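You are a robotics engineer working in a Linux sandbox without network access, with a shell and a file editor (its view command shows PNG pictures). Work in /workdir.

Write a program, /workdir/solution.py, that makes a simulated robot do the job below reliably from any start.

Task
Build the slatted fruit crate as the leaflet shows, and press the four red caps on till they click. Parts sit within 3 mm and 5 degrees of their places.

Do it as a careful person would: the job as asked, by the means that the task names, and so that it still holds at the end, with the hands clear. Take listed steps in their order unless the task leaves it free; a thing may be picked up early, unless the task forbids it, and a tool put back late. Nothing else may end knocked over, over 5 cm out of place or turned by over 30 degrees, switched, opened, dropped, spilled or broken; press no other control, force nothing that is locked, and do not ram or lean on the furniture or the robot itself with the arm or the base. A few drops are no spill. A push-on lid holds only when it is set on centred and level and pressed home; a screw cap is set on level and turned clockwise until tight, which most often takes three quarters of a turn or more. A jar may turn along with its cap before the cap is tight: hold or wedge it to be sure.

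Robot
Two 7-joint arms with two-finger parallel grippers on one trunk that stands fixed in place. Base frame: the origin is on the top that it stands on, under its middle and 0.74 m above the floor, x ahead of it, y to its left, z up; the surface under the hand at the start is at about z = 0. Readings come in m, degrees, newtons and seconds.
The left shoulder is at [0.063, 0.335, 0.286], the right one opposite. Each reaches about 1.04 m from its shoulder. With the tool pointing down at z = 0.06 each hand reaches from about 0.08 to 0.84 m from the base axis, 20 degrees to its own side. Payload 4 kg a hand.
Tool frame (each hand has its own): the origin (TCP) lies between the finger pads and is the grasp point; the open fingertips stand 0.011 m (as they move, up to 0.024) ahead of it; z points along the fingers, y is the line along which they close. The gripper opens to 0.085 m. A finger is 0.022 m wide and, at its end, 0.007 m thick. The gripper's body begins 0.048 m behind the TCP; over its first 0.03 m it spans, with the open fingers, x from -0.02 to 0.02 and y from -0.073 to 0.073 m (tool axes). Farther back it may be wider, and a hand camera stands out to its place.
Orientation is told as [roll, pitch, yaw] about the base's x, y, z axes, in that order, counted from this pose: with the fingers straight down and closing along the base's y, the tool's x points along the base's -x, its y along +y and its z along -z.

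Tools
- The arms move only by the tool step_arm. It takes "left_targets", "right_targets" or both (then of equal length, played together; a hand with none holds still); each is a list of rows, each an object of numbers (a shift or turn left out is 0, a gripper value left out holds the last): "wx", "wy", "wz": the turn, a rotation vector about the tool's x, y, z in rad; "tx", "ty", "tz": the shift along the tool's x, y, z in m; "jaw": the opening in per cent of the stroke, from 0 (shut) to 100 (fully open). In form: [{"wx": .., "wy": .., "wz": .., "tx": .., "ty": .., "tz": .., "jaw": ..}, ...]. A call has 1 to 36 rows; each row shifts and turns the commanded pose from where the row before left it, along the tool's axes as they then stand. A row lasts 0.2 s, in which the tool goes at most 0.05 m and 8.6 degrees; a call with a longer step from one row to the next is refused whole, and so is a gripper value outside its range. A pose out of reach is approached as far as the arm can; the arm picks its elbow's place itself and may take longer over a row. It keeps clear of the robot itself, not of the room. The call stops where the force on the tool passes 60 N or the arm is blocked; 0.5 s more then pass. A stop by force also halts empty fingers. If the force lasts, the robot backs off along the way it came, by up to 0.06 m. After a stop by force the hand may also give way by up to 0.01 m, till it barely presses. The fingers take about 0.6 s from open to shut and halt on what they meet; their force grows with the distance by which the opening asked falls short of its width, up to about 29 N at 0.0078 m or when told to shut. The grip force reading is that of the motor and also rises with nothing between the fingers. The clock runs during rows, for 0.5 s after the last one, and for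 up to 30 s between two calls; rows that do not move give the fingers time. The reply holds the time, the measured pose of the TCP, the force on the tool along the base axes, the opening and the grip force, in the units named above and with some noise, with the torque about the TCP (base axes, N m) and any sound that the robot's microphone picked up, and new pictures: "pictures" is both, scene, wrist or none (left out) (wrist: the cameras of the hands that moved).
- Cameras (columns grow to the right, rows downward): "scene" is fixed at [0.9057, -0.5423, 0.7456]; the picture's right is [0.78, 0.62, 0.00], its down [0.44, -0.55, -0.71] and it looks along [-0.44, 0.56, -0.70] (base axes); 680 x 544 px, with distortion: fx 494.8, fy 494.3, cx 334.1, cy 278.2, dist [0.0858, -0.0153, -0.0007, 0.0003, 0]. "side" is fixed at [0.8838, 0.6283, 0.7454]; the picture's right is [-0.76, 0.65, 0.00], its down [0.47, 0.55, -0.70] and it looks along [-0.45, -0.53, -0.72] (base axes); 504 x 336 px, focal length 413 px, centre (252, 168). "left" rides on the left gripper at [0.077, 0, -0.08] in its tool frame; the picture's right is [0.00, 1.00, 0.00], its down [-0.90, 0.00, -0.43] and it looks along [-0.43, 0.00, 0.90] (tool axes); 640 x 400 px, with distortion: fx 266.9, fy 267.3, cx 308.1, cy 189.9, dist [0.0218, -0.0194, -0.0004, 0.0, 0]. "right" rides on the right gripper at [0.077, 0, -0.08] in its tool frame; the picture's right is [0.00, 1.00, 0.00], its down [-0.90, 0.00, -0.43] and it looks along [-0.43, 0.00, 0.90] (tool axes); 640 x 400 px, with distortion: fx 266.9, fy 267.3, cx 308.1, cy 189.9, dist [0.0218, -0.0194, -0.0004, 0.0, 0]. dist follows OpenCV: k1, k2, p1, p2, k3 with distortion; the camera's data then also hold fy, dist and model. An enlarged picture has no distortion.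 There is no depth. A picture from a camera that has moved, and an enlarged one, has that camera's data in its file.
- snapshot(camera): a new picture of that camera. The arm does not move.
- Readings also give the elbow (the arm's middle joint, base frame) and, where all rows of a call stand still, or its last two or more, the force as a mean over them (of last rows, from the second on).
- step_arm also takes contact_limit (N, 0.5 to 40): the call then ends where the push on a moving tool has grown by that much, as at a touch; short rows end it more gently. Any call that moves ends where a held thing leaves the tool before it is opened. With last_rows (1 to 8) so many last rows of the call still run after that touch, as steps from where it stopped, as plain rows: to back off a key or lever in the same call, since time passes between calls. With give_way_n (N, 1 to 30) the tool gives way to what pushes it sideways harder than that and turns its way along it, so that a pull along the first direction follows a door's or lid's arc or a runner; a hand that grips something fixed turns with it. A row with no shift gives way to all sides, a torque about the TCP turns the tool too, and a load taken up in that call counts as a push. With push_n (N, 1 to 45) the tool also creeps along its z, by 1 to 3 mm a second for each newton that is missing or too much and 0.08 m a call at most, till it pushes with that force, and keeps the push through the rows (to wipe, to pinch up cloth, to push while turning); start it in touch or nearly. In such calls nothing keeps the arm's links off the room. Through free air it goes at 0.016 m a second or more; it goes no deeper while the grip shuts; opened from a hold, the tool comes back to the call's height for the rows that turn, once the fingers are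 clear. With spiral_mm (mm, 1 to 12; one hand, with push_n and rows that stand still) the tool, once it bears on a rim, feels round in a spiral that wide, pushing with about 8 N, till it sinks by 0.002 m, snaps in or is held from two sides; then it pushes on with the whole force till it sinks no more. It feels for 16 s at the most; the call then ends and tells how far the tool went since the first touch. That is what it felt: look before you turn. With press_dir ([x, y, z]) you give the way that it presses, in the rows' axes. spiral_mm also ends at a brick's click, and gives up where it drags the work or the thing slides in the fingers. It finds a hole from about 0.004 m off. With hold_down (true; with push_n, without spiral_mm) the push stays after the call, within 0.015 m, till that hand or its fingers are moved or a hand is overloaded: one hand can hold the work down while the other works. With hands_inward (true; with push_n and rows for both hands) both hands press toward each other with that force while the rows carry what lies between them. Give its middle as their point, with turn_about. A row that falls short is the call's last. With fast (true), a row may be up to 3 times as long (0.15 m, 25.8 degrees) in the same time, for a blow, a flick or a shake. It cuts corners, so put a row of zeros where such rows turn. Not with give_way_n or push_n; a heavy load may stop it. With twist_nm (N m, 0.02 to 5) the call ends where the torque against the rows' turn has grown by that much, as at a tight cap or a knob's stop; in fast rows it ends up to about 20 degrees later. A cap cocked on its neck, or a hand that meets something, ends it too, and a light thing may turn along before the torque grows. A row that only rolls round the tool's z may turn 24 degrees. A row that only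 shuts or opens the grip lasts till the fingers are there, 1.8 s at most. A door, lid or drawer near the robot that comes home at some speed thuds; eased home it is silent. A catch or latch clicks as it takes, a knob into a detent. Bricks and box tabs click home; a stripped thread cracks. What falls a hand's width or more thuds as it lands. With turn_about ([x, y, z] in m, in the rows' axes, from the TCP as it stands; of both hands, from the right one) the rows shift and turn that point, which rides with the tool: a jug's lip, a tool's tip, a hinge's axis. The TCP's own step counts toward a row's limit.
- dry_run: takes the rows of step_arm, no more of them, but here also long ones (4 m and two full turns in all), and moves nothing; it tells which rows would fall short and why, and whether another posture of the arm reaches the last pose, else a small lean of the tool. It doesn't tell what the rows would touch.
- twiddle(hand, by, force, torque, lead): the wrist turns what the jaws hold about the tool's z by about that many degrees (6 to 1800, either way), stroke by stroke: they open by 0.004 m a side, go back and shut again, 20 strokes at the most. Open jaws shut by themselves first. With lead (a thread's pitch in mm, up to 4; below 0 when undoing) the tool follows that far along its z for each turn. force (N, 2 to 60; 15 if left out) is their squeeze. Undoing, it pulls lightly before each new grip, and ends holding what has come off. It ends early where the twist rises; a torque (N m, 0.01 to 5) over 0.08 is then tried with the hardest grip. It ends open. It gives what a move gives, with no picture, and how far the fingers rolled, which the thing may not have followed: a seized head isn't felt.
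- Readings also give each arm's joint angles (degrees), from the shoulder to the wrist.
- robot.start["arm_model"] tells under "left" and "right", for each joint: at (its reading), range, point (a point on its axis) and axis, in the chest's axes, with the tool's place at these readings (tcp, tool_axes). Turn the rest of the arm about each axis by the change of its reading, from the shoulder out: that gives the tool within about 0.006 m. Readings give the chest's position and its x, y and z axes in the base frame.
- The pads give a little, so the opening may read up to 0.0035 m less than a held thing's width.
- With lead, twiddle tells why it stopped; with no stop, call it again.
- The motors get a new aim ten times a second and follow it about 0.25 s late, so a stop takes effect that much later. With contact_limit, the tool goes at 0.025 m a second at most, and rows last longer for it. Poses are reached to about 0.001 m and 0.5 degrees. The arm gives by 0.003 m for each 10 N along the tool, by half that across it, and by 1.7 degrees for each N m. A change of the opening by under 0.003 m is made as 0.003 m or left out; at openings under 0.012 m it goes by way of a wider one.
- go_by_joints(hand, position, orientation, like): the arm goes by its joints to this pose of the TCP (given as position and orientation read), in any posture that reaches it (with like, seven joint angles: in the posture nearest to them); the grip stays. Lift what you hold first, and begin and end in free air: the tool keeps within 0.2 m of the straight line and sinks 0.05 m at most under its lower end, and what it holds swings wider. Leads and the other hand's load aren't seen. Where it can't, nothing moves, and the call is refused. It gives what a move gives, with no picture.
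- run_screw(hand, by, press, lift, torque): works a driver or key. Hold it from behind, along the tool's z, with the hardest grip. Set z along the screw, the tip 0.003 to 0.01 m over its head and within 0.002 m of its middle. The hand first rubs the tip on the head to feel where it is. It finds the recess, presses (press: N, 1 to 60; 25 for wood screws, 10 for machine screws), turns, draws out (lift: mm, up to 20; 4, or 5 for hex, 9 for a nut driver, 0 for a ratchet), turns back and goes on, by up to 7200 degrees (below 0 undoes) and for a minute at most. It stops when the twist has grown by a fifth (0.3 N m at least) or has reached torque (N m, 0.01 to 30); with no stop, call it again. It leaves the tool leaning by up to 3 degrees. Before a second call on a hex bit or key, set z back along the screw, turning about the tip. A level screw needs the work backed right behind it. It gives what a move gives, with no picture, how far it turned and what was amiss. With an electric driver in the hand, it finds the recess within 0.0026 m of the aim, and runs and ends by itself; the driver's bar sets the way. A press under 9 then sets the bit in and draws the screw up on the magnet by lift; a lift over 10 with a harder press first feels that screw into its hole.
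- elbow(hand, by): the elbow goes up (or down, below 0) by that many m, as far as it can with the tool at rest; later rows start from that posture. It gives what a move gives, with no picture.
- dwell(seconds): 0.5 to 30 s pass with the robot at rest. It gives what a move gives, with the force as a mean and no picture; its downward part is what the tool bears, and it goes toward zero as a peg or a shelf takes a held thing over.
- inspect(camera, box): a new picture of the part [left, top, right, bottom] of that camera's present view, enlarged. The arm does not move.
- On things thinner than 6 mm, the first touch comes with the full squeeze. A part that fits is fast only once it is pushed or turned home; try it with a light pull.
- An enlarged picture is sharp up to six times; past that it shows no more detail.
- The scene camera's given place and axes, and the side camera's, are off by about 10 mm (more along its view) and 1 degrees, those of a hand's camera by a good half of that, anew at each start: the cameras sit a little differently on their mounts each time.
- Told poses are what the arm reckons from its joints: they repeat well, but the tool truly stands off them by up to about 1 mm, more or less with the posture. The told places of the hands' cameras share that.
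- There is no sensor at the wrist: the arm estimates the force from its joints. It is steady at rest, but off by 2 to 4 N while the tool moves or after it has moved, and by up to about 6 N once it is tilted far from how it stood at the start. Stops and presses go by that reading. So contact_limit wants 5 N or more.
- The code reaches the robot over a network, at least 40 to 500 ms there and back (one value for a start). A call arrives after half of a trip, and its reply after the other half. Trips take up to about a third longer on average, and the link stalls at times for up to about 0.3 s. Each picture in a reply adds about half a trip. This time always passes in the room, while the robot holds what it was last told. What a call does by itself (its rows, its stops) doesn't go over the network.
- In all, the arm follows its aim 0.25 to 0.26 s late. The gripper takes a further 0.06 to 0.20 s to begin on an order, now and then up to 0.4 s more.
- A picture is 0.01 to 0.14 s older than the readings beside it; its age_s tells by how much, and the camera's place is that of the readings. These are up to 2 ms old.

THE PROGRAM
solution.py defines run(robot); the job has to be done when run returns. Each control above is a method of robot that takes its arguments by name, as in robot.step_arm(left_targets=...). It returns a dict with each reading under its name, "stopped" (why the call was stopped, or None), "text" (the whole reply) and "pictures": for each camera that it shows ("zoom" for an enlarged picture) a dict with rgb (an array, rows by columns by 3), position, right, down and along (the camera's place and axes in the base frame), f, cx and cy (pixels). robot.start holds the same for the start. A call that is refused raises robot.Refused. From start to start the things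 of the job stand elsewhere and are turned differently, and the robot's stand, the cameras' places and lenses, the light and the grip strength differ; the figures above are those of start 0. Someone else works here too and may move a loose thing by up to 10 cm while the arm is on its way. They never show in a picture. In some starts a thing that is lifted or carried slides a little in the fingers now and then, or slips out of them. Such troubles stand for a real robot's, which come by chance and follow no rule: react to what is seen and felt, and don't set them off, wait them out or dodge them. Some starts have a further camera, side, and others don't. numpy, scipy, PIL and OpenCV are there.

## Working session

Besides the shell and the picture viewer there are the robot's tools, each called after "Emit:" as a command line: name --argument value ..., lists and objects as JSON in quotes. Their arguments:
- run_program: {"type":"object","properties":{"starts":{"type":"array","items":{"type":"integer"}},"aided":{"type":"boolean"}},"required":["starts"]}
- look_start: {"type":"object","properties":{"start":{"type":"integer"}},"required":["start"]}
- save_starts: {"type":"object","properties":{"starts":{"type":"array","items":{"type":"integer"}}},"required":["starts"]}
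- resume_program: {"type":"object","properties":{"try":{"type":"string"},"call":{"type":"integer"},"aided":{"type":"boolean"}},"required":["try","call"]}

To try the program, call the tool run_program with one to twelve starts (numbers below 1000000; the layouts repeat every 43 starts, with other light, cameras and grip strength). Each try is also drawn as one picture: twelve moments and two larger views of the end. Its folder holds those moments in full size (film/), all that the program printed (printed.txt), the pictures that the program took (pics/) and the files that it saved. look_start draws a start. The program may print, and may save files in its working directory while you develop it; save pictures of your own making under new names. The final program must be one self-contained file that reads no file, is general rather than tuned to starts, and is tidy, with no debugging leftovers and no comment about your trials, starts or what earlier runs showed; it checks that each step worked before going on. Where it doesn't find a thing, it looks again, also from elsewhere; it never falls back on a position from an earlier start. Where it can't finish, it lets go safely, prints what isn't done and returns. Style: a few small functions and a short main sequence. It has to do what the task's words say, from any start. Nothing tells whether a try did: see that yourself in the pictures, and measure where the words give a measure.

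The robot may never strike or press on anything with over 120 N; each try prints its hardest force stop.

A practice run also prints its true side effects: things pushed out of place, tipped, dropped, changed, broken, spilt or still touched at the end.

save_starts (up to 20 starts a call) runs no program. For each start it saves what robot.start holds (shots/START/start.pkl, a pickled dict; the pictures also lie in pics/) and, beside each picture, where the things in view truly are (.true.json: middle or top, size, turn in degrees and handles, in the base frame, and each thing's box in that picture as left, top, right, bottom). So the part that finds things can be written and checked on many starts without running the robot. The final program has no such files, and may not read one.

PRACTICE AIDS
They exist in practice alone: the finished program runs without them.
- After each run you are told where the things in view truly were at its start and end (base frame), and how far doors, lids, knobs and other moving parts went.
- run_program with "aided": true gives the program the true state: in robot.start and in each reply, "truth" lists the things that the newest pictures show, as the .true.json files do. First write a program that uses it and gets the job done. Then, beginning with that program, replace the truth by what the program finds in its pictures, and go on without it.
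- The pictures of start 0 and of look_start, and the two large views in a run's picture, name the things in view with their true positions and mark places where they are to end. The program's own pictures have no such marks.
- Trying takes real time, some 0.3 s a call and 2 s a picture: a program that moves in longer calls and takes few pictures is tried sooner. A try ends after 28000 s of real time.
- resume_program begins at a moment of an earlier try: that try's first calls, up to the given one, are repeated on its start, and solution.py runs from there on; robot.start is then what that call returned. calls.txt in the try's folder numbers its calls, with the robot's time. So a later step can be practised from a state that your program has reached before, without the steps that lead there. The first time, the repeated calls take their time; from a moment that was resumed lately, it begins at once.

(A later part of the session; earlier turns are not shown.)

```bash
cd /workdir && cat src/70_bench.py src/80_work.py
```

```text
# ---------------------------------------------------------------- keeping track of the bench

class Bench:
    """The robot, and what is known of the things before it."""

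    def __init__(self, robot):
        self.hands = [Hand(robot, "right", -1), Hand(robot, "left", 1)]
        for hand in self.hands:
            hand.camera = Camera(robot, hand.name, self.hands, hand)
            hand.unwind()
        self.scene = Camera(robot, "scene", self.hands)
        self.frame = Thing(FRAME, search(FRAME, Hull([self.scene.look()]).field("brown"), FLAT))
        self.fitted, self.clicked, self.trays, self.loose, self.leaflet = {}, {}, [], [], None

    @property
    def crate(self):
        return [self.frame, *self.fitted.values()]

    @property
    def parts(self):
        return [*self.fitted.values(), *self.loose]

    @property
    def things(self):
        return self.crate + self.trays + self.loose

    @property
    def extent(self):
        corners = np.vstack([thing.corners for thing in (self.frame, *self.trays)])
        return np.array([corners.min(0), corners.max(0)])

    @property
    def table(self):
        """The space over the table."""
        return self.extent + box((-90, 45), 360, (0, 130))

    @property
    def furniture(self):
        return Thing(FURNITURE, pose((500, self.extent[1, 1] + 220, 0)))

    def around(self, part):
        return [thing for thing in (*self.things, self.leaflet, self.furniture) if thing is not part]

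    def obstacles(self, part=None):
        return [*self.around(part), Thing(TABLE, pose())]

    def beyond(self, points, margin):
        """Which of the points are on the leaflet, or by more than the margin off the table or within the furniture."""
        off = np.maximum(gap([self.table], points), -self.furniture.gap(points))
        return (off > margin) | (self.leaflet.gap(points) < 5)

    def missing(self):
        return [shape for shape in GRIPS for _ in range(4 - sum(thing.shape is shape for thing in self.things))]

    def undone(self):
        return [number for number, seat in enumerate(SEATS)
                if number not in self.fitted or (seat.shape is CAP and not self.clicked.get(number))]

    def goal(self, seat):
        """The part as it is to sit; slats and caps go by their posts, which have some play."""
        goal = Thing(seat.shape, self.frame.pose @ seat.pose)
        tops = np.array([apply(inv(goal.pose) @ post.pose, 43 * UP) for post in self.crate
                         if post.shape is POST and seat.pose[2, 3] > 20 and clearance(goal, post) < 3])
        if len(tops) and seat.shape is not POST:
            slope = np.polyfit(tops[:, 0], tops[:, 1], 1)[0] if len(tops) == 2 else 0
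            goal.pose = goal.pose @ pose(tops.mean(0) * (1, 1, 0), np.degrees(slope) * UP)
        return goal

    def easiest(self, choice, part, shifts=((0, 0, 0),)):
        """The easiest hold on the part with any of the grips that has room after each of the shifts, if any has."""
        obstacles = [thing.shifted(np.negative(shift)) for thing in self.obstacles(part) for shift in shifts]
        return cheapest(best_hold(hand, grip, part, obstacles) for grip in choice for hand in self.hands)

    def hand_for(self, spot):
        return min(self.hands, key=lambda hand: norm(hand.shoulder - spot))

    def park(self, *, but=None):
        for hand in self.hands:
            rest = hanging((450, self.frame.at[1] + 510 * hand.side, 420))
            if hand is not but and norm(twist(inv(rest) @ hand.pose)) > 50:
                hand.travel(rest)
                hand.untwist()


def look_around(bench, hand, spot, points=None, height=210, lean=0):
    """Views of a spot from three sides, clear of the leaflet, the other hand and the furniture."""
    bench.park(but=hand)
    sides, views = [(-80, 70, 90), (70, 0, 0), (-80, -70, -90)], []
    span = bench.frame.at[1] + hand.side * np.array([-330, 440])
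    for x, y, yaw in sides[::1 if stance(hand.pose)[1] > 0 else -1]:
        at = max(spot[0] + x, 370), np.clip(spot[1] + y, span.min(), span.max()), height
        hand.travel(hand.within_reach(hanging(at, yaw, (-lean * np.sign(yaw), 0))))
        if hand.width < 80 and not hand.load:
            hand.jaw(85)
        views.append(hand.camera.look(points))
    return views


def find_crate(bench, views, *freedoms):
    """Brings the crate's model, flat on the table, to where the views show the frame."""
    ahead, reaches = bench.frame.pose[:3, 0], (8, 2)
    place = pose(bench.frame.at * (1, 1, 0), heading(ahead) * UP)
    if agreement(bench.frame, views, bench.things, spread=1.5) < SURE:
        place, reaches = search(FRAME, Hull(views).field("brown"), FLAT), (25, 25, 8, 2)
        place = place @ turned(z=180 * (place[:3, 0] @ ahead < 0))
        log("searched", twist(inv(bench.frame.pose) @ place))
    change = place @ inv(bench.frame.pose)
    for thing in bench.crate:
        thing.pose = change @ thing.pose
    for reach in reaches:
        adjust([bench.frame], views, [flat_freedom(bench.crate, 10), *freedoms], bench.things, reach)


def calibrate_hand(bench, hand, views):
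    """Finds how the hand's camera truly sits, from its views of the frame."""
    told = views[0].pose @ inv(hand.camera.error)
    find_crate(bench, views, Freedom(views, 6, 1))
    log("calibrate", hand.name, twist(inv(told) @ views[0].pose), agreement(bench.frame, views, bench.crate))
    if agreement(bench.frame, views, bench.crate) < SURE:
        raise Setback(f"the {hand.name} camera does not find the frame")
    hand.camera.error = inv(told) @ views[0].pose


def calibrate_scene(bench):
    """Finds where the scene camera truly is, from the things that the hands' cameras have measured."""
    view = bench.scene.look(grid(*bench.extent.T))
    if agreement(bench.frame, [view], bench.things, spread=1.5) < SURE:
        view.pose = pose(bench.frame.at - search(FRAME, Hull([view]).field("brown"), FLAT)[:3, 3]) @ view.pose
    for reach in (25, 8, 2):
        adjust(bench.things, [view], [Freedom([view], 20, 2)], reach=reach)
    bench.scene.error = inv(bench.scene.told) @ view.pose
    log("scene", twist(bench.scene.error), agreement(bench.frame, [view], bench.things))
    show("scene", [view], bench.things)


def take_stock(bench, hull):
    for shape in dict.fromkeys(bench.missing()):
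        while shape in bench.missing() and (part := find_part(shape, hull, bench.things, bench.beyond)):
            if seats := [number for number, seat in enumerate(SEATS) if sits(bench, part, seat)]:
                bench.fitted[seats[0]] = bench.goal(SEATS[seats[0]])
            else:
                bench.loose.append(part)


def tray_stands_free(view, spot):
    """Whether a view from high up shows enough of the tray at the spot for a hand to go down over it."""
    labels = view.labels[view.pixels(spot + grid(range(-170, 170, 5), range(-150, 150, 5), [0]))]
    log("blue", np.mean(labels == LABEL["blue"]), len(labels))
    return np.sum(labels == LABEL["blue"]) >= 0.06 * len(labels)


def survey(bench):
    """Finds everything afresh: the crate and what sits in it, the trays and the loose parts."""
    beside = {hand: (30, 285 * hand.side, 0) for hand in bench.hands}
    if not (bench.trays or all(tray_stands_free(hand.camera.look(), bench.frame.at + beside[hand]) for hand in beside)):
        raise Setback("a tray is covered")
    views, bench.trays, bench.loose = [], [], []
    for hand in bench.hands:
        own = look_around(bench, hand, bench.frame.at, height=190, lean=18)
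        own += look_around(bench, hand, bench.frame.at + beside[hand])
        calibrate_hand(bench, hand, own)
        views += own
    hull = Hull(views)
    for _ in range(2):
        things, slats = find_tray(hull, bench.things)
        bench.trays, bench.loose = bench.trays + things, bench.loose + slats
    bench.leaflet = bench.leaflet or find_leaflet(hull, bench.things, (bench.extent[0, 0], bench.frame.at[1], 0))
    take_stock(bench, hull)
    if check_crate(bench, views):
        take_stock(bench, hull)
    for spot in bench.frame.at + [(110, 390, 0), (170, 200, 0), (-60, 370, 0), (170, -200, 0), (40, -400, 0)]:
        if bench.missing():
            views += look_around(bench, bench.hand_for(spot), spot)
            take_stock(bench, Hull(views))
    show("survey", views, bench.things)
    log("MISSING" if bench.missing() else "all found", [shape.name for shape in bench.missing()])
    calibrate_scene(bench)


def sits(bench, part, seat, leeway=1):
    """Whether the part is within 3 mm and 5 degrees of the seat."""
    allowed = np.array([3, 3, 3, 5, 5, np.inf if part.shape is CAP else 5]) * leeway
    offs = [twist(inv(bench.frame.pose @ seat.pose) @ part.pose @ turn) / allowed for turn in part.shape.alike]
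    return part.shape is seat.shape and any(max(norm(off[:3]), norm(off[3:])) < 1 for off in offs)


def check_crate(bench, views):
    """Measures the crate and returns the parts that are not in their seats, which no longer count as fitted.

    Earlier parts have passed before and are partly hidden by now, so their measures get more leeway.
    """
    find_crate(bench, views)
    amiss = []
    for number, part in list(bench.fitted.items()):
        adjust([part], views, [Freedom([part], 1, 1)], bench.things)
        log("check", number, agreement(part, views, bench.things), twist(inv(bench.frame.pose @ SEATS[number].pose) @ part.pose))
        least, leeway = 0.25 if part.shape is POST else 0.42, 1 if number == max(bench.fitted) else 2
        if agreement(part, views, bench.things) < least or not sits(bench, part, SEATS[number], leeway):
            amiss.append(bench.fitted.pop(number))
        elif part.shape is not POST:
            part.pose = bench.goal(SEATS[number]).pose
    return amiss


# ---------------------------------------------------------------- handling parts

SLIDES = [*(pose(z * UP) for z in (0, 8, -8, 16)), pose((8, 0, 0)), pose((-8, 0, 0)), turned(y=8), turned(y=-8)]
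AIMS = 0.6 * np.array([(0, 0), (0, 0), (1, 0), (-1, 0), (0, 1), (0, -1), (1, 1), (-1, -1), (1, -1), (-1, 1)])


def measure_load(hand, views, others=()):
    """Fits the part in the hand; it is taken to have slid or swivelled between the pads only if that fits better."""
    part, pads = hand.load, hand.pose @ pose(12 * UP)

    def fitter(sag=5, swivel=5):
        adjust([part], views, [Freedom([part], (5, 0.5, sag), (0.4, swivel, 0.2), pads)], others, reach=6)
        return agreement(part, views, others)

    slid = [pads @ slide @ inv(pads) @ part.pose for slide in SLIDES]
    score, firm = fitter(sag=0.7, swivel=60 / part.shape.bounds.max()), part.pose
    if best_fit(part, slid, fitter) < score + 0.04:
        part.pose = firm
    return agreement(part, views, others)


def grasp(bench, part, hold):
    hand = hold.hand
    hand.jaw(hold.opening)
    hand.travel(part.pose @ hold.grip.pose @ pose(-45 * UP))
    view = hand.camera.look(part.corners)
    adjust([part], [view], [Freedom([part], (2, 2, 0.1), 0.01, view.pose)], bench.things)
    log("grasp", part.shape.name, part.at, agreement(part, [view], bench.things))
    show("grasp", [view], [part], bench.things)
    if agreement(part, [view], bench.things, spread=1) < 0.35:
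        raise Setback(f"the {part.shape.name} is no longer where it was")
    tool = part.pose @ hold.grip.pose
    if not hand.move(tool, step=3, contact_limit=8):
        hand.move(hand.pose @ pose(-1.5 * UP))
    if norm(hand.pose[:3, 3] - tool[:3, 3]) > 5:
        raise Setback(f"the fingers are blocked on their way to the {part.shape.name}")
    hand.jaw(0)
    if hand.width < hold.grip.width - 3:
        hand.jaw(hold.opening)
        raise Setback(f"the fingers missed the {part.shape.name}")
    hand.load, hand.hold, part.pose = part, hold, hand.pose @ inv(hold.grip.pose)


def pick_up(bench, part, hold):
    """Lifts the part a little, and draws it away from the crate where it would brush against that."""
    hand = hold.hand
    bench.park(but=hand)
    grasp(bench, part, hold)
    shift = max(25 * UP + 6 * SIDEWAYS, key=lambda shift: min(headroom(part, thing, shift) for thing in bench.crate))
    if not hand.move(raised(hand.pose, 25), raised(pose(shift) @ hand.pose, 5), step=4, contact_limit=10):
        release(hand)
        raise Setback(f"the {part.shape.name} is caught on something")


def touch(bench, part, hold):
    """Sets the shut fingers on the part, and tells whether they felt it."""
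    bench.park(but=hold.hand)
    hold.hand.jaw(0)
    hold.hand.travel(raised(part.pose @ hold.grip.pose, 10))
    return lower(hold.hand, 20, 1, contact_limit=6) > 2


def slide(bench, part, hold, shift):
    hand = hold.hand
    if touch(bench, part, hold):
        hand.move(hand.pose, pose(shift) @ hand.pose, step=2, push_n=7)
    log("slid", hand.pose[:3, 3], hand.force)
    hand.move(raised(hand.pose, 30), step=8)


def release(hand):
    hand.load = None
    hand.jaw(hand.hold.opening)
    hand.move(hand.pose @ pose(-45 * UP), step=8)


def pass_over(bench, plan):
    giver, taker = plan.first.hand, plan.last.hand
    giver.travel(plan.meeting[0])
    taker.jaw(plan.last.grip.width + 14)
    taker.travel(plan.meeting[1] @ pose(-80 * UP))
    views = [hand.camera.look(plan.part.corners) for hand in (giver, taker)]
    measure_load(giver, views)
    show("pass", views, [plan.part])
    grip = plan.last.grip._replace(pose=plan.first.grip.pose @ inv(plan.meeting[0]) @ plan.meeting[1])
    grasp(bench, plan.part, plan.last._replace(grip=grip, opening=grip.width + 14))
    release(giver)


def lower(hand, by, step, **options):
    """Lowers the hand, and tells how much of the way is left."""
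    aim = raised(hand.pose, -by)
    hand.move(aim, step=step, **options)
    log("lower", by, twist(inv(aim) @ hand.pose)[:3], hand.force)
    return hand.pose[2, 3] - aim[2, 3]


def set_down(bench, hand):
    """Puts the part in the hand down on a free spot of the table."""
    part, others, (low, high) = hand.load, bench.around(hand.load), bench.table
    foot, body = pose((*part.at[:2], part.points[:, 2].min())), Thing(gripper(hand.hold.opening), hand.pose)
    spots = grid(np.arange(low[0] + 200, high[0] - 65, 35), np.arange(low[1] + 90, high[1] - 80, 35), [0])

    def room(shift):
        moved = [Thing(thing.shape, shift @ thing.pose) for thing in (part, body)]
        to_edge = np.minimum(moved[0].corners - low, high - moved[0].corners)[:, :2].min()
        return min(to_edge - 15, *(clearance(a, b, 50) for a in moved for b in others))

    shift = min((pose(spot, yaw * UP) @ inv(foot) for spot in spots for yaw in (0, 90, -90)),
                key=lambda shift: hand.strain(shift @ hand.pose, 70) - room(shift))
    log("set_down", part.shape.name, (shift @ part.pose)[:3, 3], room(shift))
    bench.park(but=hand)
    hand.travel(raised(shift @ hand.pose, 30))
    lower(hand, 31, 1.5, contact_limit=5)
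    release(hand)


def sight(bench, hand, seat):
    """Measures the part in the hand against the crate, from the hand's camera and from the scene camera."""
    part, goal = hand.load, bench.goal(seat)
    points = np.r_[part.corners, apply(raised(goal.pose, seat.depth), grid(*(seat.shape.bounds.T + (-20, 20))))]
    views = [hand.camera.look(points), bench.scene.look(points)]
    posts = [Freedom([post], (0.2, 0.2, 0.05), 0.2) for post in bench.crate if post.shape is POST]
    scene = Freedom(views[1:], (2, 2, 0.5), 0.01)
    adjust(bench.crate, views, [flat_freedom(bench.crate, 1, 0.5), scene, *posts], bench.things, reach=3)
    score = measure_load(hand, views, bench.things)
    log("sight", part.shape.name, "slip", twist(inv(hand.pose) @ part.pose @ hand.hold.grip.pose), np.array([agreement(t, [v], bench.things) for t in (part, bench.frame) for v in views]))
    show("sight", views, [part, *bench.crate], bench.things)
    if max(agreement(thing, views, bench.things) for thing in bench.crate) < SURE:
        find_crate(bench, look_around(bench, hand, bench.frame.at, height=230))
        return False
    return score > 0.4


def offsets(part, place):
    """How far the part's lower corners are from where they would be in this pose."""
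    return (part.corners - apply(place, part.shape.corners))[part.corners[:, 2] < part.at[2]]


def line_up(hand, place):
    """The arm lands a little differently each time: lands again till the load is well over its place."""
    for tries in range(1, 20):
        off = offsets(hand.load, place)[:, :2]
        log("line_up", round(norm(off, axis=1).max(), 2), twist(inv(place) @ hand.load.pose))
        if norm(off, axis=1).max() < 0.25 + 0.02 * tries:
            break
        askew = np.ptp(off, axis=0).max() > 0.3 + 0.02 * tries
        tool = pose((*-0.6 * off.mean(0), 0)) @ hand.pose
        tool[:3, :3] = turned(z=0.6 * askew * twist(place @ inv(hand.load.pose))[5])[:3, :3] @ tool[:3, :3]
        hand.move(raised(tool, 4) @ pose((2, 2, 0), askew * UP), tool)


def insert(bench, hand, seat, turn):
    """Sets the part in the hand into its seat; turn is the way round that it is to sit."""
    def place(height, aim=(0, 0)):
        return pose((*aim, height)) @ bench.goal(seat).pose @ turn

    for aim in AIMS:
        hand.travel(hand.carrying(place(seat.depth + 25)))
        if not sight(bench, hand, seat):
            continue
        hand.move(*(hand.carrying(place(seat.depth + over)) for over in (25, 3)), step=4, contact_limit=10)
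        if not sight(bench, hand, seat) or abs(offsets(hand.load, place(seat.depth + 3))).max() > 3:
            log("AGAIN")
            continue
        body = Thing(gripper(hand.hold.grip.width + 2), hand.carrying(place(seat.drop)))
        if min(clearance(body, thing) for thing in bench.crate) < 0:
            raise Setback(f"the {seat.shape.name} has slid too far in the fingers")
        line_up(hand, place(seat.depth + 3, aim))
        if lower(hand, 7, 1, contact_limit=6) < 1.5:
            if lower(hand, hand.load.at[2] - place(seat.drop or -1)[2, 3], 2, contact_limit=10) < 5:
                return
        log("RETRY")
    raise Setback(f"the {seat.shape.name} does not go into its seat")
```

```bash
cd /workdir && cat src/10_geometry.py src/20_shapes.py src/25_models.py src/60_plan.py
```

```text
"""Builds the slatted fruit crate. Lengths are in mm, angles in degrees, poses are 4 x 4 matrices.

Every part is a model made of boxes and discs. The models are found by their colour and measured by
their edges; a part in the hand is lined up with its seat in pictures that show both.
"""
import re
from collections import Counter, namedtuple
from functools import cache
from itertools import combinations, product

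import cv2
import numpy as np
from numpy.linalg import inv, norm
from scipy import ndimage
from scipy.spatial.transform import Rotation


class Setback(Exception):
    """A step did not work out."""


# ---------------------------------------------------------------- poses

def pose(at=(0, 0, 0), turn=(0, 0, 0)):
    result = np.eye(4)
    result[:3, :3] = Rotation.from_rotvec(np.array(turn, float), degrees=True).as_matrix()
    result[:3, 3] = at
    return result


def turned(x=0, y=0, z=0):
    return pose(turn=(x, y, z))


def raised(place, by):
    return pose((0, 0, by)) @ place


def twist(place):
    """The shift and the rotation vector of a pose."""
    return np.r_[place[:3, 3], Rotation.from_matrix(place[:3, :3]).as_rotvec(degrees=True)]


def apply(place, points):
    return np.asarray(points) @ place[:3, :3].T + place[:3, 3]


def unit(vectors):
    return vectors / np.maximum(norm(vectors, axis=-1, keepdims=True), 1e-9)


def dot(a, b):
    return (a * b).sum(-1)


def angle(a, b):
    return np.degrees(np.arctan2(norm(np.cross(a, b)), np.dot(a, b)))


def heading(way):
    return np.degrees(np.arctan2(way[1], way[0]))


def grid(*axes):
    return np.stack(np.meshgrid(*axes, indexing="ij"), -1).reshape(-1, len(axes))


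UP, SIDEWAYS = np.array([0, 0, 1.0]), grid((0, 1, -1), (0, 1, -1), [0])


def hanging(at, yaw=0, lean=(0, 0)):
    """A tool pose with the fingers down, the camera toward yaw, and then leant about base x and y."""
    return pose(at, (*lean, 0)) @ turned(z=yaw) @ turned(x=180)


def stance(tool):
    """The place, yaw and lean of a tool pose."""
    lean = unit(np.cross(UP, -tool[:3, 2])) * angle(UP, -tool[:3, 2])
    yaw = heading(apply(pose(turn=-lean), tool[:3, 0]))
    return tool[:3, 3], (yaw + 165) % 360 - 165, lean[:2]


# ---------------------------------------------------------------- models

def box(x, y, z):
    """A box from its three spans; a single number is a span about zero."""
    return np.array([s if isinstance(s, tuple) else (-s / 2, s / 2) for s in (x, y, z)], float).T


def mirrored(axes, *boxes):
    signs = product(*[(1, -1) if axis in axes else (1,) for axis in "xyz"])
    return list(np.unique([np.sort(b * s, axis=0) + 0.0 for s in signs for b in boxes], axis=0))


def socket(x, y, outer, inner, z):
    o, i = outer / 2, inner / 2
    return [b + (x, y, 0) for b in mirrored("xy", box((i, o), outer, z), box(inner, (i, o), z))]


def gap(boxes, points):
    """How far each point is from the nearest of the boxes; below zero within one."""
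    least = np.full(points.shape[:-1], np.inf)
    for low, high in boxes:
        least = np.minimum(least, np.maximum(low - points, points - high).max(-1))
    return least


def box_edges(boxes, step):
    """Points on the outer edges of a union of boxes, each with the normals of its two faces."""
    edges = []
    for b, (i, j), (si, sj) in product(boxes, combinations(range(3), 2), product((0, 1), repeat=2)):
        k = 3 - i - j
        count = max(2, round((b[1, k] - b[0, k]) / step))
        points = np.zeros((count, 3))
        points[:, i], points[:, j] = b[si, i], b[sj, j]
        points[:, k] = np.linspace(*b[:, k], 2 * count + 1)[1::2]
        m, n = np.eye(3)[i] * (2 * si - 1), np.eye(3)[j] * (2 * sj - 1)
        outer = np.all([gap(boxes, points + 0.1 * d) > 0 for d in (m + n, m - n, n - m)], 0)
        edges += [(p, m, n) for p in points[outer]]
    return edges


def disc_edges(radius, low, high):
    edges = []
    for around in range(0, 360, 8):
        before, out, after = (turned(z=around + d)[:3, 0] for d in (-4, 0, 4))
        edges += [(out * radius + UP * high, out, UP), (out * radius + UP * low, out, -UP)]
        edges += [(out * radius + UP * z, before, after) for z in np.arange(low + 2, high - 2, 2)]
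    return edges


class Shape:
    """Boxes and a disc. The turns in alike leave it as it is; edges within the vague boxes are not used."""

    def __init__(self, name, colour, boxes=(), disc=None, step=3, bevel=0.5, alike=((0, 0, 0),), vague=()):
        self.name, self.colour, self.bevel = name, colour, bevel
        self.alike = [turned(*t) for t in alike]
        edges = box_edges(boxes, step)
        if disc:
            edges += disc_edges(*disc)
            boxes = [*boxes, *(box(*2 * disc[0] * turned(z=a)[:2, 0], disc[1:]) for a in (15, 35, 55, 75))]
        self.boxes, edges = np.array(boxes), np.array(edges)
        self.edges = edges[gap(vague, edges[:, 0]) > 0]
        self.points = self.edges[:, 0]
        self.inner = self.points - 2 * unit(self.edges[:, 1] + self.edges[:, 2])
        self.bounds = np.array([self.points.min(0), self.points.max(0)])
        self.corners, self.box_corners = grid(*self.bounds.T), np.array([grid(*b.T) for b in self.boxes])
        self.feelers = np.vstack([self.points, *self.box_corners])


class Thing:
    def __init__(self, shape, place):
        self.shape, self.pose = shape, place

    @property
    def at(self):
        return self.pose[:3, 3]

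    @property
    def corners(self):
        return apply(self.pose, self.shape.corners)

    @property
    def points(self):
        return apply(self.pose, self.shape.points)

    def shifted(self, by):
        return Thing(self.shape, pose(by) @ self.pose)

    def gap(self, points):
        return gap(self.shape.boxes, apply(inv(self.pose), points))

    def hides(self, eye, points, slack=0):
        """Which of the points this thing covers, from more than the slack before them, as seen from the eye."""
        eye, points = apply(inv(self.pose), eye), apply(inv(self.pose), points)
        pace, far = 1 / unit(points - eye + 1e-9), norm(points - eye, axis=1) - slack

        def crosses(boxes, rays):
            a, b = ((boxes[:, k, :, None] - eye[:, None]) * pace[rays].T for k in (0, 1))
            enter, leave = np.minimum(a, b).max(1), np.maximum(a, b).min(1)
            return ((enter < leave) & (enter < far[rays]) & (enter > 0)).any(0)

        hidden = crosses(self.shape.bounds[None], slice(None))
        if hidden.any():
            hidden[hidden] = crosses(self.shape.boxes, hidden)
        return hidden


def clearance(a, b, enough=6):
    """The room between two things, up to what is enough."""
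    least = enough
    for one, other in ((a, b), (b, a)):
        points = apply(inv(one.pose) @ other.pose, other.shape.feelers)
        points = points[gap([one.shape.bounds], points) < enough]
        if len(points):
            least = min(least, gap(one.shape.boxes, points).min())
    return least


def side_slat(name, colour, length):
    end, ramp = box((length / 2 - 22, length / 2), 6, 40), box((length / 2 - 31, length / 2 - 21), 8, 42)
    return Shape(name, colour, mirrored("x", box(length - 44, 6, 30), end), alike=HALF_TURNS, vague=mirrored("x", ramp))


def tray(name, width, slat, fittings, slots=()):
    jaws = [box(7, 12, (8, 21)) + (x + side, slat.bounds[1, 0] - 11, 0) for x in RACK for side in (-7, 7)]
    return Tray(Shape(name, "blue", [box(320, width, (0, 8))], step=6),
                Shape(name + " fittings", "pale", mirrored("y", *jaws, *fittings), step=4),
                [*slots, *((slat, pose((x, 0, 28), (0, 0, 90))) for x in RACK)])


def fingertip(width):
    """How far the fingertips stand ahead of the TCP at this opening."""
    return np.sqrt(57.5 ** 2 - (width / 2 - 5.7) ** 2) - 33


@cache
def gripper(width, with_body=True):
    y, t = width / 2, fingertip(width)
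    finger = [box(23, (y, y + 7.5), (t - 38, t)), box(22, (y + 7, y + 13), (t - 45, t - 5)),
              box(16, (y + 7, y + 15), (t - 45, t - 20)), box(40, (y + 1, y + 15), (t - 70, t - 37)),
              box(28, (y, y + 33), (t - 70, t - 41))]
    body = [box(40, 2 * y + 76, (-90, -52)), box(80, 120, (-105, -78)), box(96, 96, (-340, -100)),
            box((-66, 0), 70, (-130, -83)), box((0, 82), 104, (-170, -130)), box((66, 104), 44, (-125, -74))]
    return Shape("hand", "black", mirrored("y", *finger, *body * with_body), step=8)


Tray = namedtuple("Tray", "board fittings slots")
HALF_TURNS = [(0, 0, 0), (180, 0, 0), (0, 180, 0), (0, 0, 180)]
RACK = (-140, -105, -70, -35)
FRAME = Shape("frame", "brown", step=4, boxes=mirrored(
    "xy", *socket(115, 87, 34, 16.6, (0, 20)), box((106, 124), (78, 96), (0, 4)), box((102, 128), 140, (0, 20)),
    box(196, (75.7, 100), (0, 20)), box(196, (62, 76), (0, 12)),
    *(box(x, (62, 76), (12, 20)) for x in (16.6, (41.7, 58.3), (91.7, 98)))))
FLOOR_SLAT = Shape("floor slat", "pale", [box(150, 32, 8)], alike=HALF_TURNS)
LONG_SLAT = side_slat("long slat", "pale", 214)
END_SLAT = side_slat("green slat", "green", 158)
POST = Shape("post", "brown", disc=(5, 43, 52), step=2.5, alike=[(0, 0, a) for a in range(0, 360, 90)], boxes=mirrored(
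    "xy", box((3.7, 13), (3.7, 13), (-38, 43)), box(14.4, 14.4, (-38, 43)), box(15.6, 15.6, (-52, -38))))
CAP = Shape("cap", "red", disc=(17.7, -7, 7), bevel=1.5, alike=[(0, 0, a) for a in range(0, 360, 15)])
LOOK_ALIKE = {POST: [turned(z=30), turned(z=60), pose(10 * UP), pose(-10 * UP),
                     *(pose(z * UP, (180, 0, 0)) for z in (-9, 12, 3))],
              CAP: [turned(x=60), turned(y=60)],
              **dict.fromkeys((FLOOR_SLAT, LONG_SLAT, END_SLAT), [turned(x=60), pose((15, 0, 0)), pose((-15, 0, 0))])}
LEAFLET = Shape("leaflet", "table", [box((-300, 0), 430, (0, 310))], step=6)
FURNITURE = Shape("furniture", "brown", [box(1000, (0, 300), (0, 300))], step=100)
TABLE = Shape("table", "table", [box(3000, 3000, (-100, 0))], step=100)
WOOD_TRAY = tray("wood tray", 228, LONG_SLAT, [box(8, 210, (8, 16)) + (x, 0, 0) for x in (25.5, 130.5)],
                 [(FLOOR_SLAT, pose((78, y, 20))) for y in (-81, -27, 27, 81)])
POST_TRAY = tray("post tray", 200, END_SLAT, [b for y in (26, 78) for b in socket(40, y, 34, 17, (8, 24))])


# ---------------------------------------------------------------- choosing grips

Grip = namedtuple("Grip", "cost pose width")
Hold = namedtuple("Hold", "cost hand grip opening")
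Plan = namedtuple("Plan", "cost part first last meeting")
Seat = namedtuple("Seat", "shape pose depth drop", defaults=[0])  # A part goes in by depth, the last drop by itself.


def grips(width, tips, turn=pose()):
    """Grips across a model's y, or a turned y; a tip is the fingertips' x and z, their slant and a cost."""
    return [Grip(cost, turn @ pose((x, 0, z), (0, slant, 0)) @ pose(fingertip(width) * UP, (180, 0, 0)), width)
            for x, z, slant, cost in tips]


def side_slat_grips(in_view):
    """From above, where the camera sees the slat's end if it can be, or by the edges when it lies flat."""
    spots = [(in_view + shift, abs(shift) / 10) for shift in (0, 25, -25, -50)]
    return (grips(6, [(x, z, slant, cost + z / 3) for x, cost in spots for z in (-5, 5) for slant in SLANTS])
            + grips(30, [(x, -1.8, 0, abs(x) / 20) for x in (0, 18, -18, 36, -36)], turned(x=90)))


SLANTS = 0, 12, -12, 24, -24, 35, -35
CAP_TIPS = [(0, 0, 0, 4), *((-slant / 7, -5 + abs(slant) / 5.5, slant, 0) for slant in SLANTS)]
GRIPS = {
    LONG_SLAT: side_slat_grips(30),
    FLOOR_SLAT: grips(32, [(x, z, slant, abs(x) / 15 + z / 2) for x in (0, 25, -25, 50, -50) for z in (-7, -1.5)
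                           for slant in SLANTS[:3]]) + grips(8, [(x, 3, 0, 2) for x in (0, 50, -50)], turned(x=90)),
    END_SLAT: side_slat_grips(2),
    POST: grips(26, [(0, z, slant, z / 5) for z in (16, 28) for slant in SLANTS])
    + grips(26, [(x * side, z, slant * side, 5 + x / 4 + abs(z) / 20) for side in (1, -1) for z in (-25, -10, 5, 25)
                 for x, slant in ((-8, 70), (-8, 90), (-8, 110), (-8, 130), (4.5, 90), (8, 90))]),
    CAP: grips(36, CAP_TIPS) + grips(36, CAP_TIPS, turned(x=180))
    + grips(36, [(-8 * side, 0, slant * side, 3) for side in (1, -1) for slant in (70, 90, 110)]),
}
PRESSES = grips(0, [(-10 * np.sign(slant), 7 + abs(slant) / 5.5, slant, 5 * bool(slant)) for slant in SLANTS])


def lengthwise(part):
    return heading(max((part.pose[:2, :3] * part.shape.bounds[1]).T, key=norm))


def tops(part):
    """Level poses on top of the part and square to it, however it lies, each with a cost and its width there."""
    for yaw, along in product(lengthwise(part) + np.arange(0, 360, 90), (0, 30, -30, 60, -60, 96, -96)):
        level = inv(part.pose) @ pose(part.at, yaw * UP) @ pose((along, 0, 0))
        points = apply(inv(level), part.shape.points)
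        points = points[abs(points[:, 0]) < 12]
        if len(points) and np.ptp(points[:, 0]) > 16:
            (_, right, _), (_, left, top) = points.min(0), points.max(0)
            yield level @ pose((0, (left + right) / 2, top)), abs(along) / 10, round(left - right)


def pinches(part):
    return [grip for top, cost, width in tops(part) if width < 45 for depth in (20, 12, 7, 4.5)
            for grip in grips(width, [(0, -depth, 0, cost + 30 / depth + width / 2)], top)]


def touches(part):
    return [grip for top, cost, _ in tops(part) for lean in 15 * SIDEWAYS
            for grip in grips(0, [(0, norm(lean) / 6, 0, cost + norm(lean) / 5)], top @ turned(*lean))]


def cheapest(choices):
    return min((c for c in choices if c and c.cost < np.inf), key=lambda c: c.cost, default=None)


def crowding(thing, obstacles):
    rooms = np.array([clearance(thing, obstacle) for obstacle in obstacles])
    return np.inf if rooms.min() < 0.6 else (6 / rooms - 1).sum()


def headroom(thing, other, shift=0):
    """The least room between the two while the first, shifted if asked, goes straight up."""
    return min(clearance(thing.shifted(shift + z * UP), other) for z in range(4, 100, 6))


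def lying_over(thing, others, margin=-2):
    return [other for other in others if other is not thing and headroom(thing, other) < margin]


def best_hold(hand, grip, part, obstacles):
    """The easiest way for the hand to have this grip on the part, if there is any."""
    best, turns = None, [turn @ grip.pose for turn in part.shape.alike]
    for strain, k in sorted((grip.cost + hand.strain(part.pose @ turn), k) for k, turn in enumerate(turns)):
        for opening, cost in ((grip.width + play, strain + 18 / play) for play in (12, 6, 4)):
            if cost < (best.cost if best else np.inf):
                tool = part.pose @ turns[k] @ pose((fingertip(grip.width) - fingertip(opening)) * UP)
                cost += crowding(Thing(gripper(opening), tool), obstacles)
                best = cheapest([best, Hold(cost, hand, grip._replace(pose=turns[k]), opening)])
    return best


def meeting(shape, first, last):
    """Poses in mid-air in which two hands have these holds on one part, if there are any."""
    for turn in shape.alike:
        tools = first.grip.pose, turn @ last.grip.pose
        up, left = unit(-tools[0][:3, 2] - tools[1][:3, 2]), unit(tools[1][:3, 2] - tools[0][:3, 2]) * first.hand.side
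        place = pose((500, 0, 230))
        place[:3, :3] = np.cross(left, up), left, up
        bodies = [Thing(gripper(hold.grip.width + 12), place @ tool) for hold, tool in zip((first, last), tools)]
        if (60 < angle(tools[0][:3, 2], tools[1][:3, 2]) < 140 and clearance(*bodies) > 4
                and all(hold.hand.strain(body.pose, 70) < np.inf for hold, body in zip((first, last), bodies))):
            return [body.pose for body in bodies]
    return None


def holds(hands, part, obstacles):
    every = {(hand, k): best_hold(hand, grip, part, obstacles)
             for hand in hands for k, grip in enumerate(GRIPS[part.shape])}
    return {key: hold for key, hold in every.items() if hold}


def best_plan(hands, part, goal, obstacles):
    """The easiest way to get the part to the goal, in one hand or by passing it to the other."""
    plans = [Plan(first.cost + last.cost + 12 * (a != b), part, first, last, None) for (a, first), (b, last)
             in product(holds(hands, part, obstacles).items(), holds(hands, goal, obstacles).items())
             if a == b or first.hand is not last.hand]
    for plan in sorted(plans, key=lambda plan: plan.cost):
        if plan.first.hand is plan.last.hand:
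            return plan
        if tools := meeting(goal.shape, plan.first, plan.last):
            return plan._replace(meeting=tools)
    return None


def ring(z):
    return [*(Seat(END_SLAT, pose((x, 0, z), (0, 0, 90)), 121 - z) for x in (-115, 115)),
            *(Seat(LONG_SLAT, pose((0, y, z)), 121 - z) for y in (-87, 87))]


CORNERS = list(product((-115, 115), (-87, 87)))
SEATS = [*(Seat(FLOOR_SLAT, pose((x, 0, 16), (0, 0, 90)), 8, 4) for x in (-75, -25, 25, 75)),
         *(Seat(POST, pose((x, y, 58)), 14, 3) for x, y in CORNERS), *ring(40), *ring(80),
         *(Seat(CAP, pose((x, y, 108)), 9) for x, y in CORNERS)]
```

```bash
cd /workdir && cat src/50_robot.py; cat dev/t17.py; cat dev/t15.py; cat mk fin E L; cat dev/drop1.py
```

```text
# ---------------------------------------------------------------- the robot

MOUNT = pose((77, 0, -80), (0, -25.47, 0)) @ turned(z=90)
WRIST, REACH = 309.5, 728  # From the TCP to the wrist, and at most from there to the shoulder.
CLEAR = 135  # Nothing on the table but the leaflet is as high as this.
POSTURE = [-20, 20, 0, 65, 0, 100, 20]  # From these joint angles an arm reaches the whole table.


def poses_between(a, b, steps):
    """Poses from one to the other, evenly spaced in more than that many steps."""
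    return [hanging(*(start + share * (end - start) for start, end in zip(stance(a), stance(b))))
            for share in np.linspace(0, 1, 2 + int(steps))]


def rows_between(a, b, step):
    """The rows that take the tool from one pose to another, and one more in which it comes to rest."""
    shift, yaw, lean = (norm(end - start) for start, end in zip(stance(a), stance(b)))
    way = poses_between(a, b, max(shift / step, (yaw + lean) / 8))
    steps = [twist(inv(p) @ q) * np.repeat((0.001, np.pi / 180), 3) for p, q in zip(way, way[1:])]
    return [dict(zip(("tx", "ty", "tz", "wx", "wy", "wz"), s.tolist())) for s in steps] + [{}]


def camera_pose(picture):
    axes = Rotation.from_matrix(np.c_[picture["right"], picture["down"], picture["along"]])
    return pose(1000 * np.array(picture["position"]), axes.as_rotvec(degrees=True))


class Camera:
    """A camera, fixed or riding on a hand, that truly sits off its told pose by some error."""

    def __init__(self, robot, name, hands, carrier=None):
        self.robot, self.name, self.hands, self.carrier = robot, name, hands, carrier
        self.whole = View(robot.start["pictures"][name], camera_pose(robot.start["pictures"][name]))
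        self.white, self.error = self.whole.table_colour(), pose()
        self.told = self.whole.pose

    def look(self, points=None):
        """A new view, enlarged round the points if there are any."""
        if self.carrier:
            self.told = self.carrier.pose @ MOUNT
        self.whole.pose = self.told @ self.error
        low, high = np.zeros(2), self.whole.size
        if points is not None:
            pixels = np.clip(self.whole.project(points), low, high)
            half = np.clip((np.ptp(pixels, axis=0) / high).max() + 0.05, 1 / 6, 1) * high / 2
            middle = np.clip((pixels.min(0) + pixels.max(0)) / 2, half, high - half)
            low, high = middle - half, middle + half
        picture = self.robot.inspect(camera=self.name, box=np.r_[low, high].astype(int).tolist())["pictures"]["zoom"]
        bodies = [Thing(gripper(round(hand.width), hand is not self.carrier), hand.pose) for hand in self.hands]
        return View(picture, self.whole.pose, self.white, bodies)


class Hand:
    def __init__(self, robot, name, side):
        self.robot, self.name, self.side = robot, name, side
        self.camera = self.load = self.hold = None
        self.clicked, self.mishaps = False, []
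        self.shoulder = 1000 * np.add(robot.start["chest position"], robot.start["arm_model"][name]["point"][1])
        self.read(robot.start)

    def read(self, reply):
        self.told = {key: reply[f"{self.name}_{key}"] for key in ("position", "orientation")}
        turn = Rotation.from_euler("xyz", self.told["orientation"], degrees=True)
        now = pose(1000 * np.array(self.told["position"]), turn.as_rotvec(degrees=True)) @ turned(y=180)
        if self.load:
            self.load.pose = now @ inv(self.pose) @ self.load.pose
        self.pose, self.width = now, 1000 * reply[f"{self.name}_width"]
        self.force, self.elbow = np.array(reply[f"{self.name}_ft_force"]), 1000 * np.array(reply[f"{self.name}_elbow"])
        self.joints, self.stopped = np.array(reply[f"{self.name}_joint angles"]), reply["stopped"] or ""
        self.clicked |= bool(re.search("heard:.*(click|snap)", reply["text"]))

    def play(self, rows, **options):
        for first in range(0, len(rows), 36):
            self.read(self.robot.step_arm(**{f"{self.name}_targets": rows[first:first + 36]}, **options))
            if self.load and (self.width < self.hold.grip.width - 4.5 or "left the tool" in self.stopped):
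                lost, self.load = self.load, None
                self.jaw(self.hold.opening)
                raise Setback(f"the {lost.shape.name} slipped out of the fingers")
            if self.stopped:
                break

    def unwind(self):
        """Rolls the wrist from where it starts to the middle of its range."""
        arm = self.robot.start["arm_model"][self.name]
        self.play([{"wz": -np.radians(arm["at"][6]) * np.dot(arm["axis"][6], self.pose[:3, 2]) / 12}] * 12)

    def untwist(self):
        """Changes to the usual posture if the arm is in quite another, where its joints would meet their limits."""
        if abs(self.joints - POSTURE).max() > 120:
            self.read(self.robot.go_by_joints(hand=self.name, like=POSTURE, **self.told))
            log("UNTWIST", self.joints)

    def lift_elbow(self):
        """Takes the elbow up again if it has swung out, toward the furniture, as it does when the tool leans."""
        if abs(np.cross(unit(self.stretch(self.pose) * (1, 1, 0)), self.elbow - self.shoulder)[2]) > 170:
            log("ELBOW", self.name, self.elbow)
            self.read(self.robot.elbow(hand=self.name, by=0.2))

    def jaw(self, width):
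        self.play([{"jaw": width / 0.85}, {}, {}])

    def move(self, *way, step=40, **options):
        """Goes through the poses and tells whether it was not stopped."""
        self.play([row for a, b in zip((self.pose, *way), way) for row in rows_between(a, b, step)] + [{}], **options)
        return not self.stopped

    def arrive(self, *way, **options):
        """Goes through the poses, and makes up for what it is off at the last."""
        for leg in (way, way[-1:], way[-1:]):
            if not self.move(*leg, **options) or norm(self.force) > 15:
                break
            if abs(twist(inv(way[-1]) @ self.pose)).max() < 3:
                return
            log("short", self.name, twist(inv(way[-1]) @ self.pose), *stance(way[-1]))
        raise Setback(f"the {self.name} arm did not get through")

    def travel(self, tool):
        """Goes up, across and down to a pose, so that the hand and its load pass over everything."""
        points = gripper(round(self.width)).points
        if self.load:
            points = np.r_[points, apply(inv(self.pose), self.load.corners)]
        ends = self.pose, tool
        height = max(CLEAR + end[2, 3] - apply(end, points)[:, 2].min() for end in ends)
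        up, over = (raised(end, max(height - end[2, 3], 0)) for end in ends)
        stages = poses_between(up, over, angle(up[:3, 2], over[:3, 2]) / 26)
        for stage in zip(stages, stages[1:]):
            self.arrive(*stage)
            self.lift_elbow()
        if height > tool[2, 3]:
            self.arrive(tool, step=5, contact_limit=12)

    def carrying(self, place):
        """The tool pose that has the load in this pose."""
        return place @ inv(self.load.pose) @ self.pose

    def stretch(self, tool):
        return apply(tool, -WRIST * UP) - self.shoulder

    def within_reach(self, tool):
        out = self.stretch(tool)
        return pose(unit(out * (1, 1, 0)) * min(REACH - 35 - norm(out), 0) * 1.1) @ tool

    def strain(self, tool, steepest=42):
        """How awkward a pose is for the arm, with the way up from it; infinite if it cannot be taken."""
        (_, yaw, lean), out = stance(tool), self.stretch(raised(tool, max(220 - tool[2, 3], 0)))
        roll = yaw - heading(out)
        if norm(lean) > steepest or abs(yaw) > 125 or abs(roll) > 145 or not 280 < norm(out) < REACH:
            return np.inf
        offs = [twist(inv(tool) @ mishap) for mishap in self.mishaps]
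        failed = sum(norm(off[:2]) < 20 and norm(off[3:]) < 20 for off in offs)
        wrist = (norm(lean) / 15) ** 2 + (yaw / 110) ** 4 + (roll / 120) ** 4
        return wrist + 2 * (norm(out) / REACH) ** 40 + 5 * failed


"""what choose_plan would do at run:n"""
exec(open('/workdir/dev/sh.py').read())
def examine(*a): pass
def set_down(*a): pass
def pick_up(b,p,h): print('PINCH',p.shape.name,p.at.round(),'at',(p.pose@h.grip.pose)[:3,3].round(),h.opening,round(h.cost),end=' ')
def slide(b,p,h,s):
    print('SLIDE',p.shape.name,p.at.round(),'by',s.round(),'at',(p.pose@h.grip.pose)[:3,3].round(),brief(p.pose@h.grip.pose),end=' ')
for a in sys.argv[1:]:
    r,n=a.split(':'); b=mkbench(r,int(n)); print(a,end=' '); t=time.time()
    k=[n for n in range(20) if n not in b.fitted][0]; seat=SEATS[k]; goal=Thing(seat.shape,raised(b.goal(seat).pose,seat.drop))
    try: print('PLAN',pplan(choose_plan(b,goal),goal),end=' ')
    except Setback: pass
    print(round(time.time()-t),'s',flush=True)
"""re-run the search for the parts that are not in slots, on saved surveys"""
exec(open('/workdir/dev/sh.py').read())
k0,m=int(sys.argv[1]),2
jobs=[]
for run in sorted(glob.glob('/workdir/runs/023_start*')+glob.glob('/workdir/runs/018_start*')):
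    if not os.path.getsize(run+'/shows.pkl'): continue
    S=[s['n'] for s in shows(run) if s['tag']=='survey']
    drops=[int(l.split()[0][1:]) for l in open(run+'/log.txt') if 'SETBACK' in l and 'slipped' in l]
    jobs+=[(os.path.basename(run),n) for n in sorted({S[0],*(min([n for n in S if n>d] or [S[0]]) for d in drops)})]
for r,n in [(a.split(":")[0],int(a.split(":")[1])) for a in sys.argv[2:]] or jobs[k0::m]:
    V,T,O=get(r,n,'survey'); b=mkbench(r,n)
    slots=[b.trays[i].pose@p for i in (0,2) for tr in (WOOD_TRAY,POST_TRAY) if tr.board is b.trays[i].shape for _,p in tr.slots]
    old=[t for t in b.loose if min(norm(t.at-p[:3,3]) for p in slots)>4]; b.loose=[t for t in b.loose if t not in old]; keep=list(b.loose)
    t0=time.time(); take_stock(b,Hull(V[:12])); new=[t for t in b.loose if t not in keep]
    diff=lambda A,B:[(a.shape.name,a.at.round().tolist()) for a in A if not any(a.shape is c.shape and norm(a.at-c.at)<3 for c in B)]
    print(r,n,len(V),round(time.time()-t0),'LOST' if diff(old,new) else '',*diff(old,new),'NEW' if diff(new,old) else '',*diff(new,old),flush=True)
#!/bin/bash
cd /workdir; cat src/*.py "$@" dev/hooks.py > solution.py; python3 dev/names.py solution.py; mkdir -p old/bak; tar cf old/bak/$(date +%d%H%M%S).tar src
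#!/bin/bash
# the final program: the sources without their log and show lines
cd /workdir; out=${1:-solution.py}; cat src/*.py | grep -Ev '^\s+(log|show)\(' > $out; python3 dev/names.py $out; python3 -m py_compile $out; rm -rf __pycache__; wc -l $out; awk 'length>120 {print FILENAME": "FNR": "$0}' $out
#!/bin/bash
for d in $(ls -dv /workdir/runs/$1_start*); do echo "== $(basename $d)"; W=${W:-110} /workdir/L $(basename $d) | grep -E "SETBACK|MISSING|DROPPED|MAKE ROOM|set_down|RETRY|heard: [^s]|JAW|DONE|Error|\] end|caught.*ef" | uniq -f1 -c | sed -E 's/^ +1 //; s/^ +/x/' | head -${N:-14}; done
#!/bin/bash
# L run from to [exclude-regex]
d=$(ls -d /workdir/runs/*$1 | tail -1)
awk -v a=${2:-0} -v b=${3:-99999} '{ if ($1 ~ /^\[[0-9]+$/) n=substr($1,2)+0; if (n>=a && n<=b) print }' $d/log.txt | grep -Ev "${4:-line_up}" | sed -E 's/array//g; s/  +/ /g; s/\[ /[/g; s/([0-9]\.[0-9]{2})[0-9]+/\1/g; s/ [0-9]+s\]/]/' | cut -c1-${W:-170}


# dev only: let parts fall at random moments of the carry
_D = dict(rng=None, left=None, count=0, plan=None)
_fit_part = fit_part
def fit_part(bench, number):
    if _D['rng'] is None:
        _D['rng'] = r = np.random.default_rng(int(abs(bench.frame.at[1]) * 10))
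        _D["plan"] = {int(r.choice([0,1,2,3,4,5,6,7,9,11,13,15,16,17,18,19,16,17,18,19]))}
        log('DROP PLAN', _D['plan'])
    _D['number'] = number
    _fit_part(bench, number)
_travel = Hand.travel
def _travel2(self, tool):
    if self.load and _D['plan'] and _D['number'] in _D['plan'] and self.load.shape is SEATS[_D['number']].shape:
        _D['plan'].discard(_D['number']); _D['left'] = _D['rng'].uniform(0, 0.9)
    _travel(self, tool)
Hand.travel = _travel2
_play = Hand.play
def _play2(self, rows, **options):
    if _D['left'] is not None:
        k, _D['left'] = int(_D['left'] * len(rows)), None
        lost, self.load = self.load, None
        _play(self, rows[:k] + [{}, {}, {'jaw': self.hold.opening / 0.85}, {}, {}])
        log('DROPPED', lost.shape.name, self.pose[:3, 3])
        raise Setback(f"the {lost.shape.name} slipped out of the fingers")
    _play(self, rows, **options)
Hand.play = _play2
```

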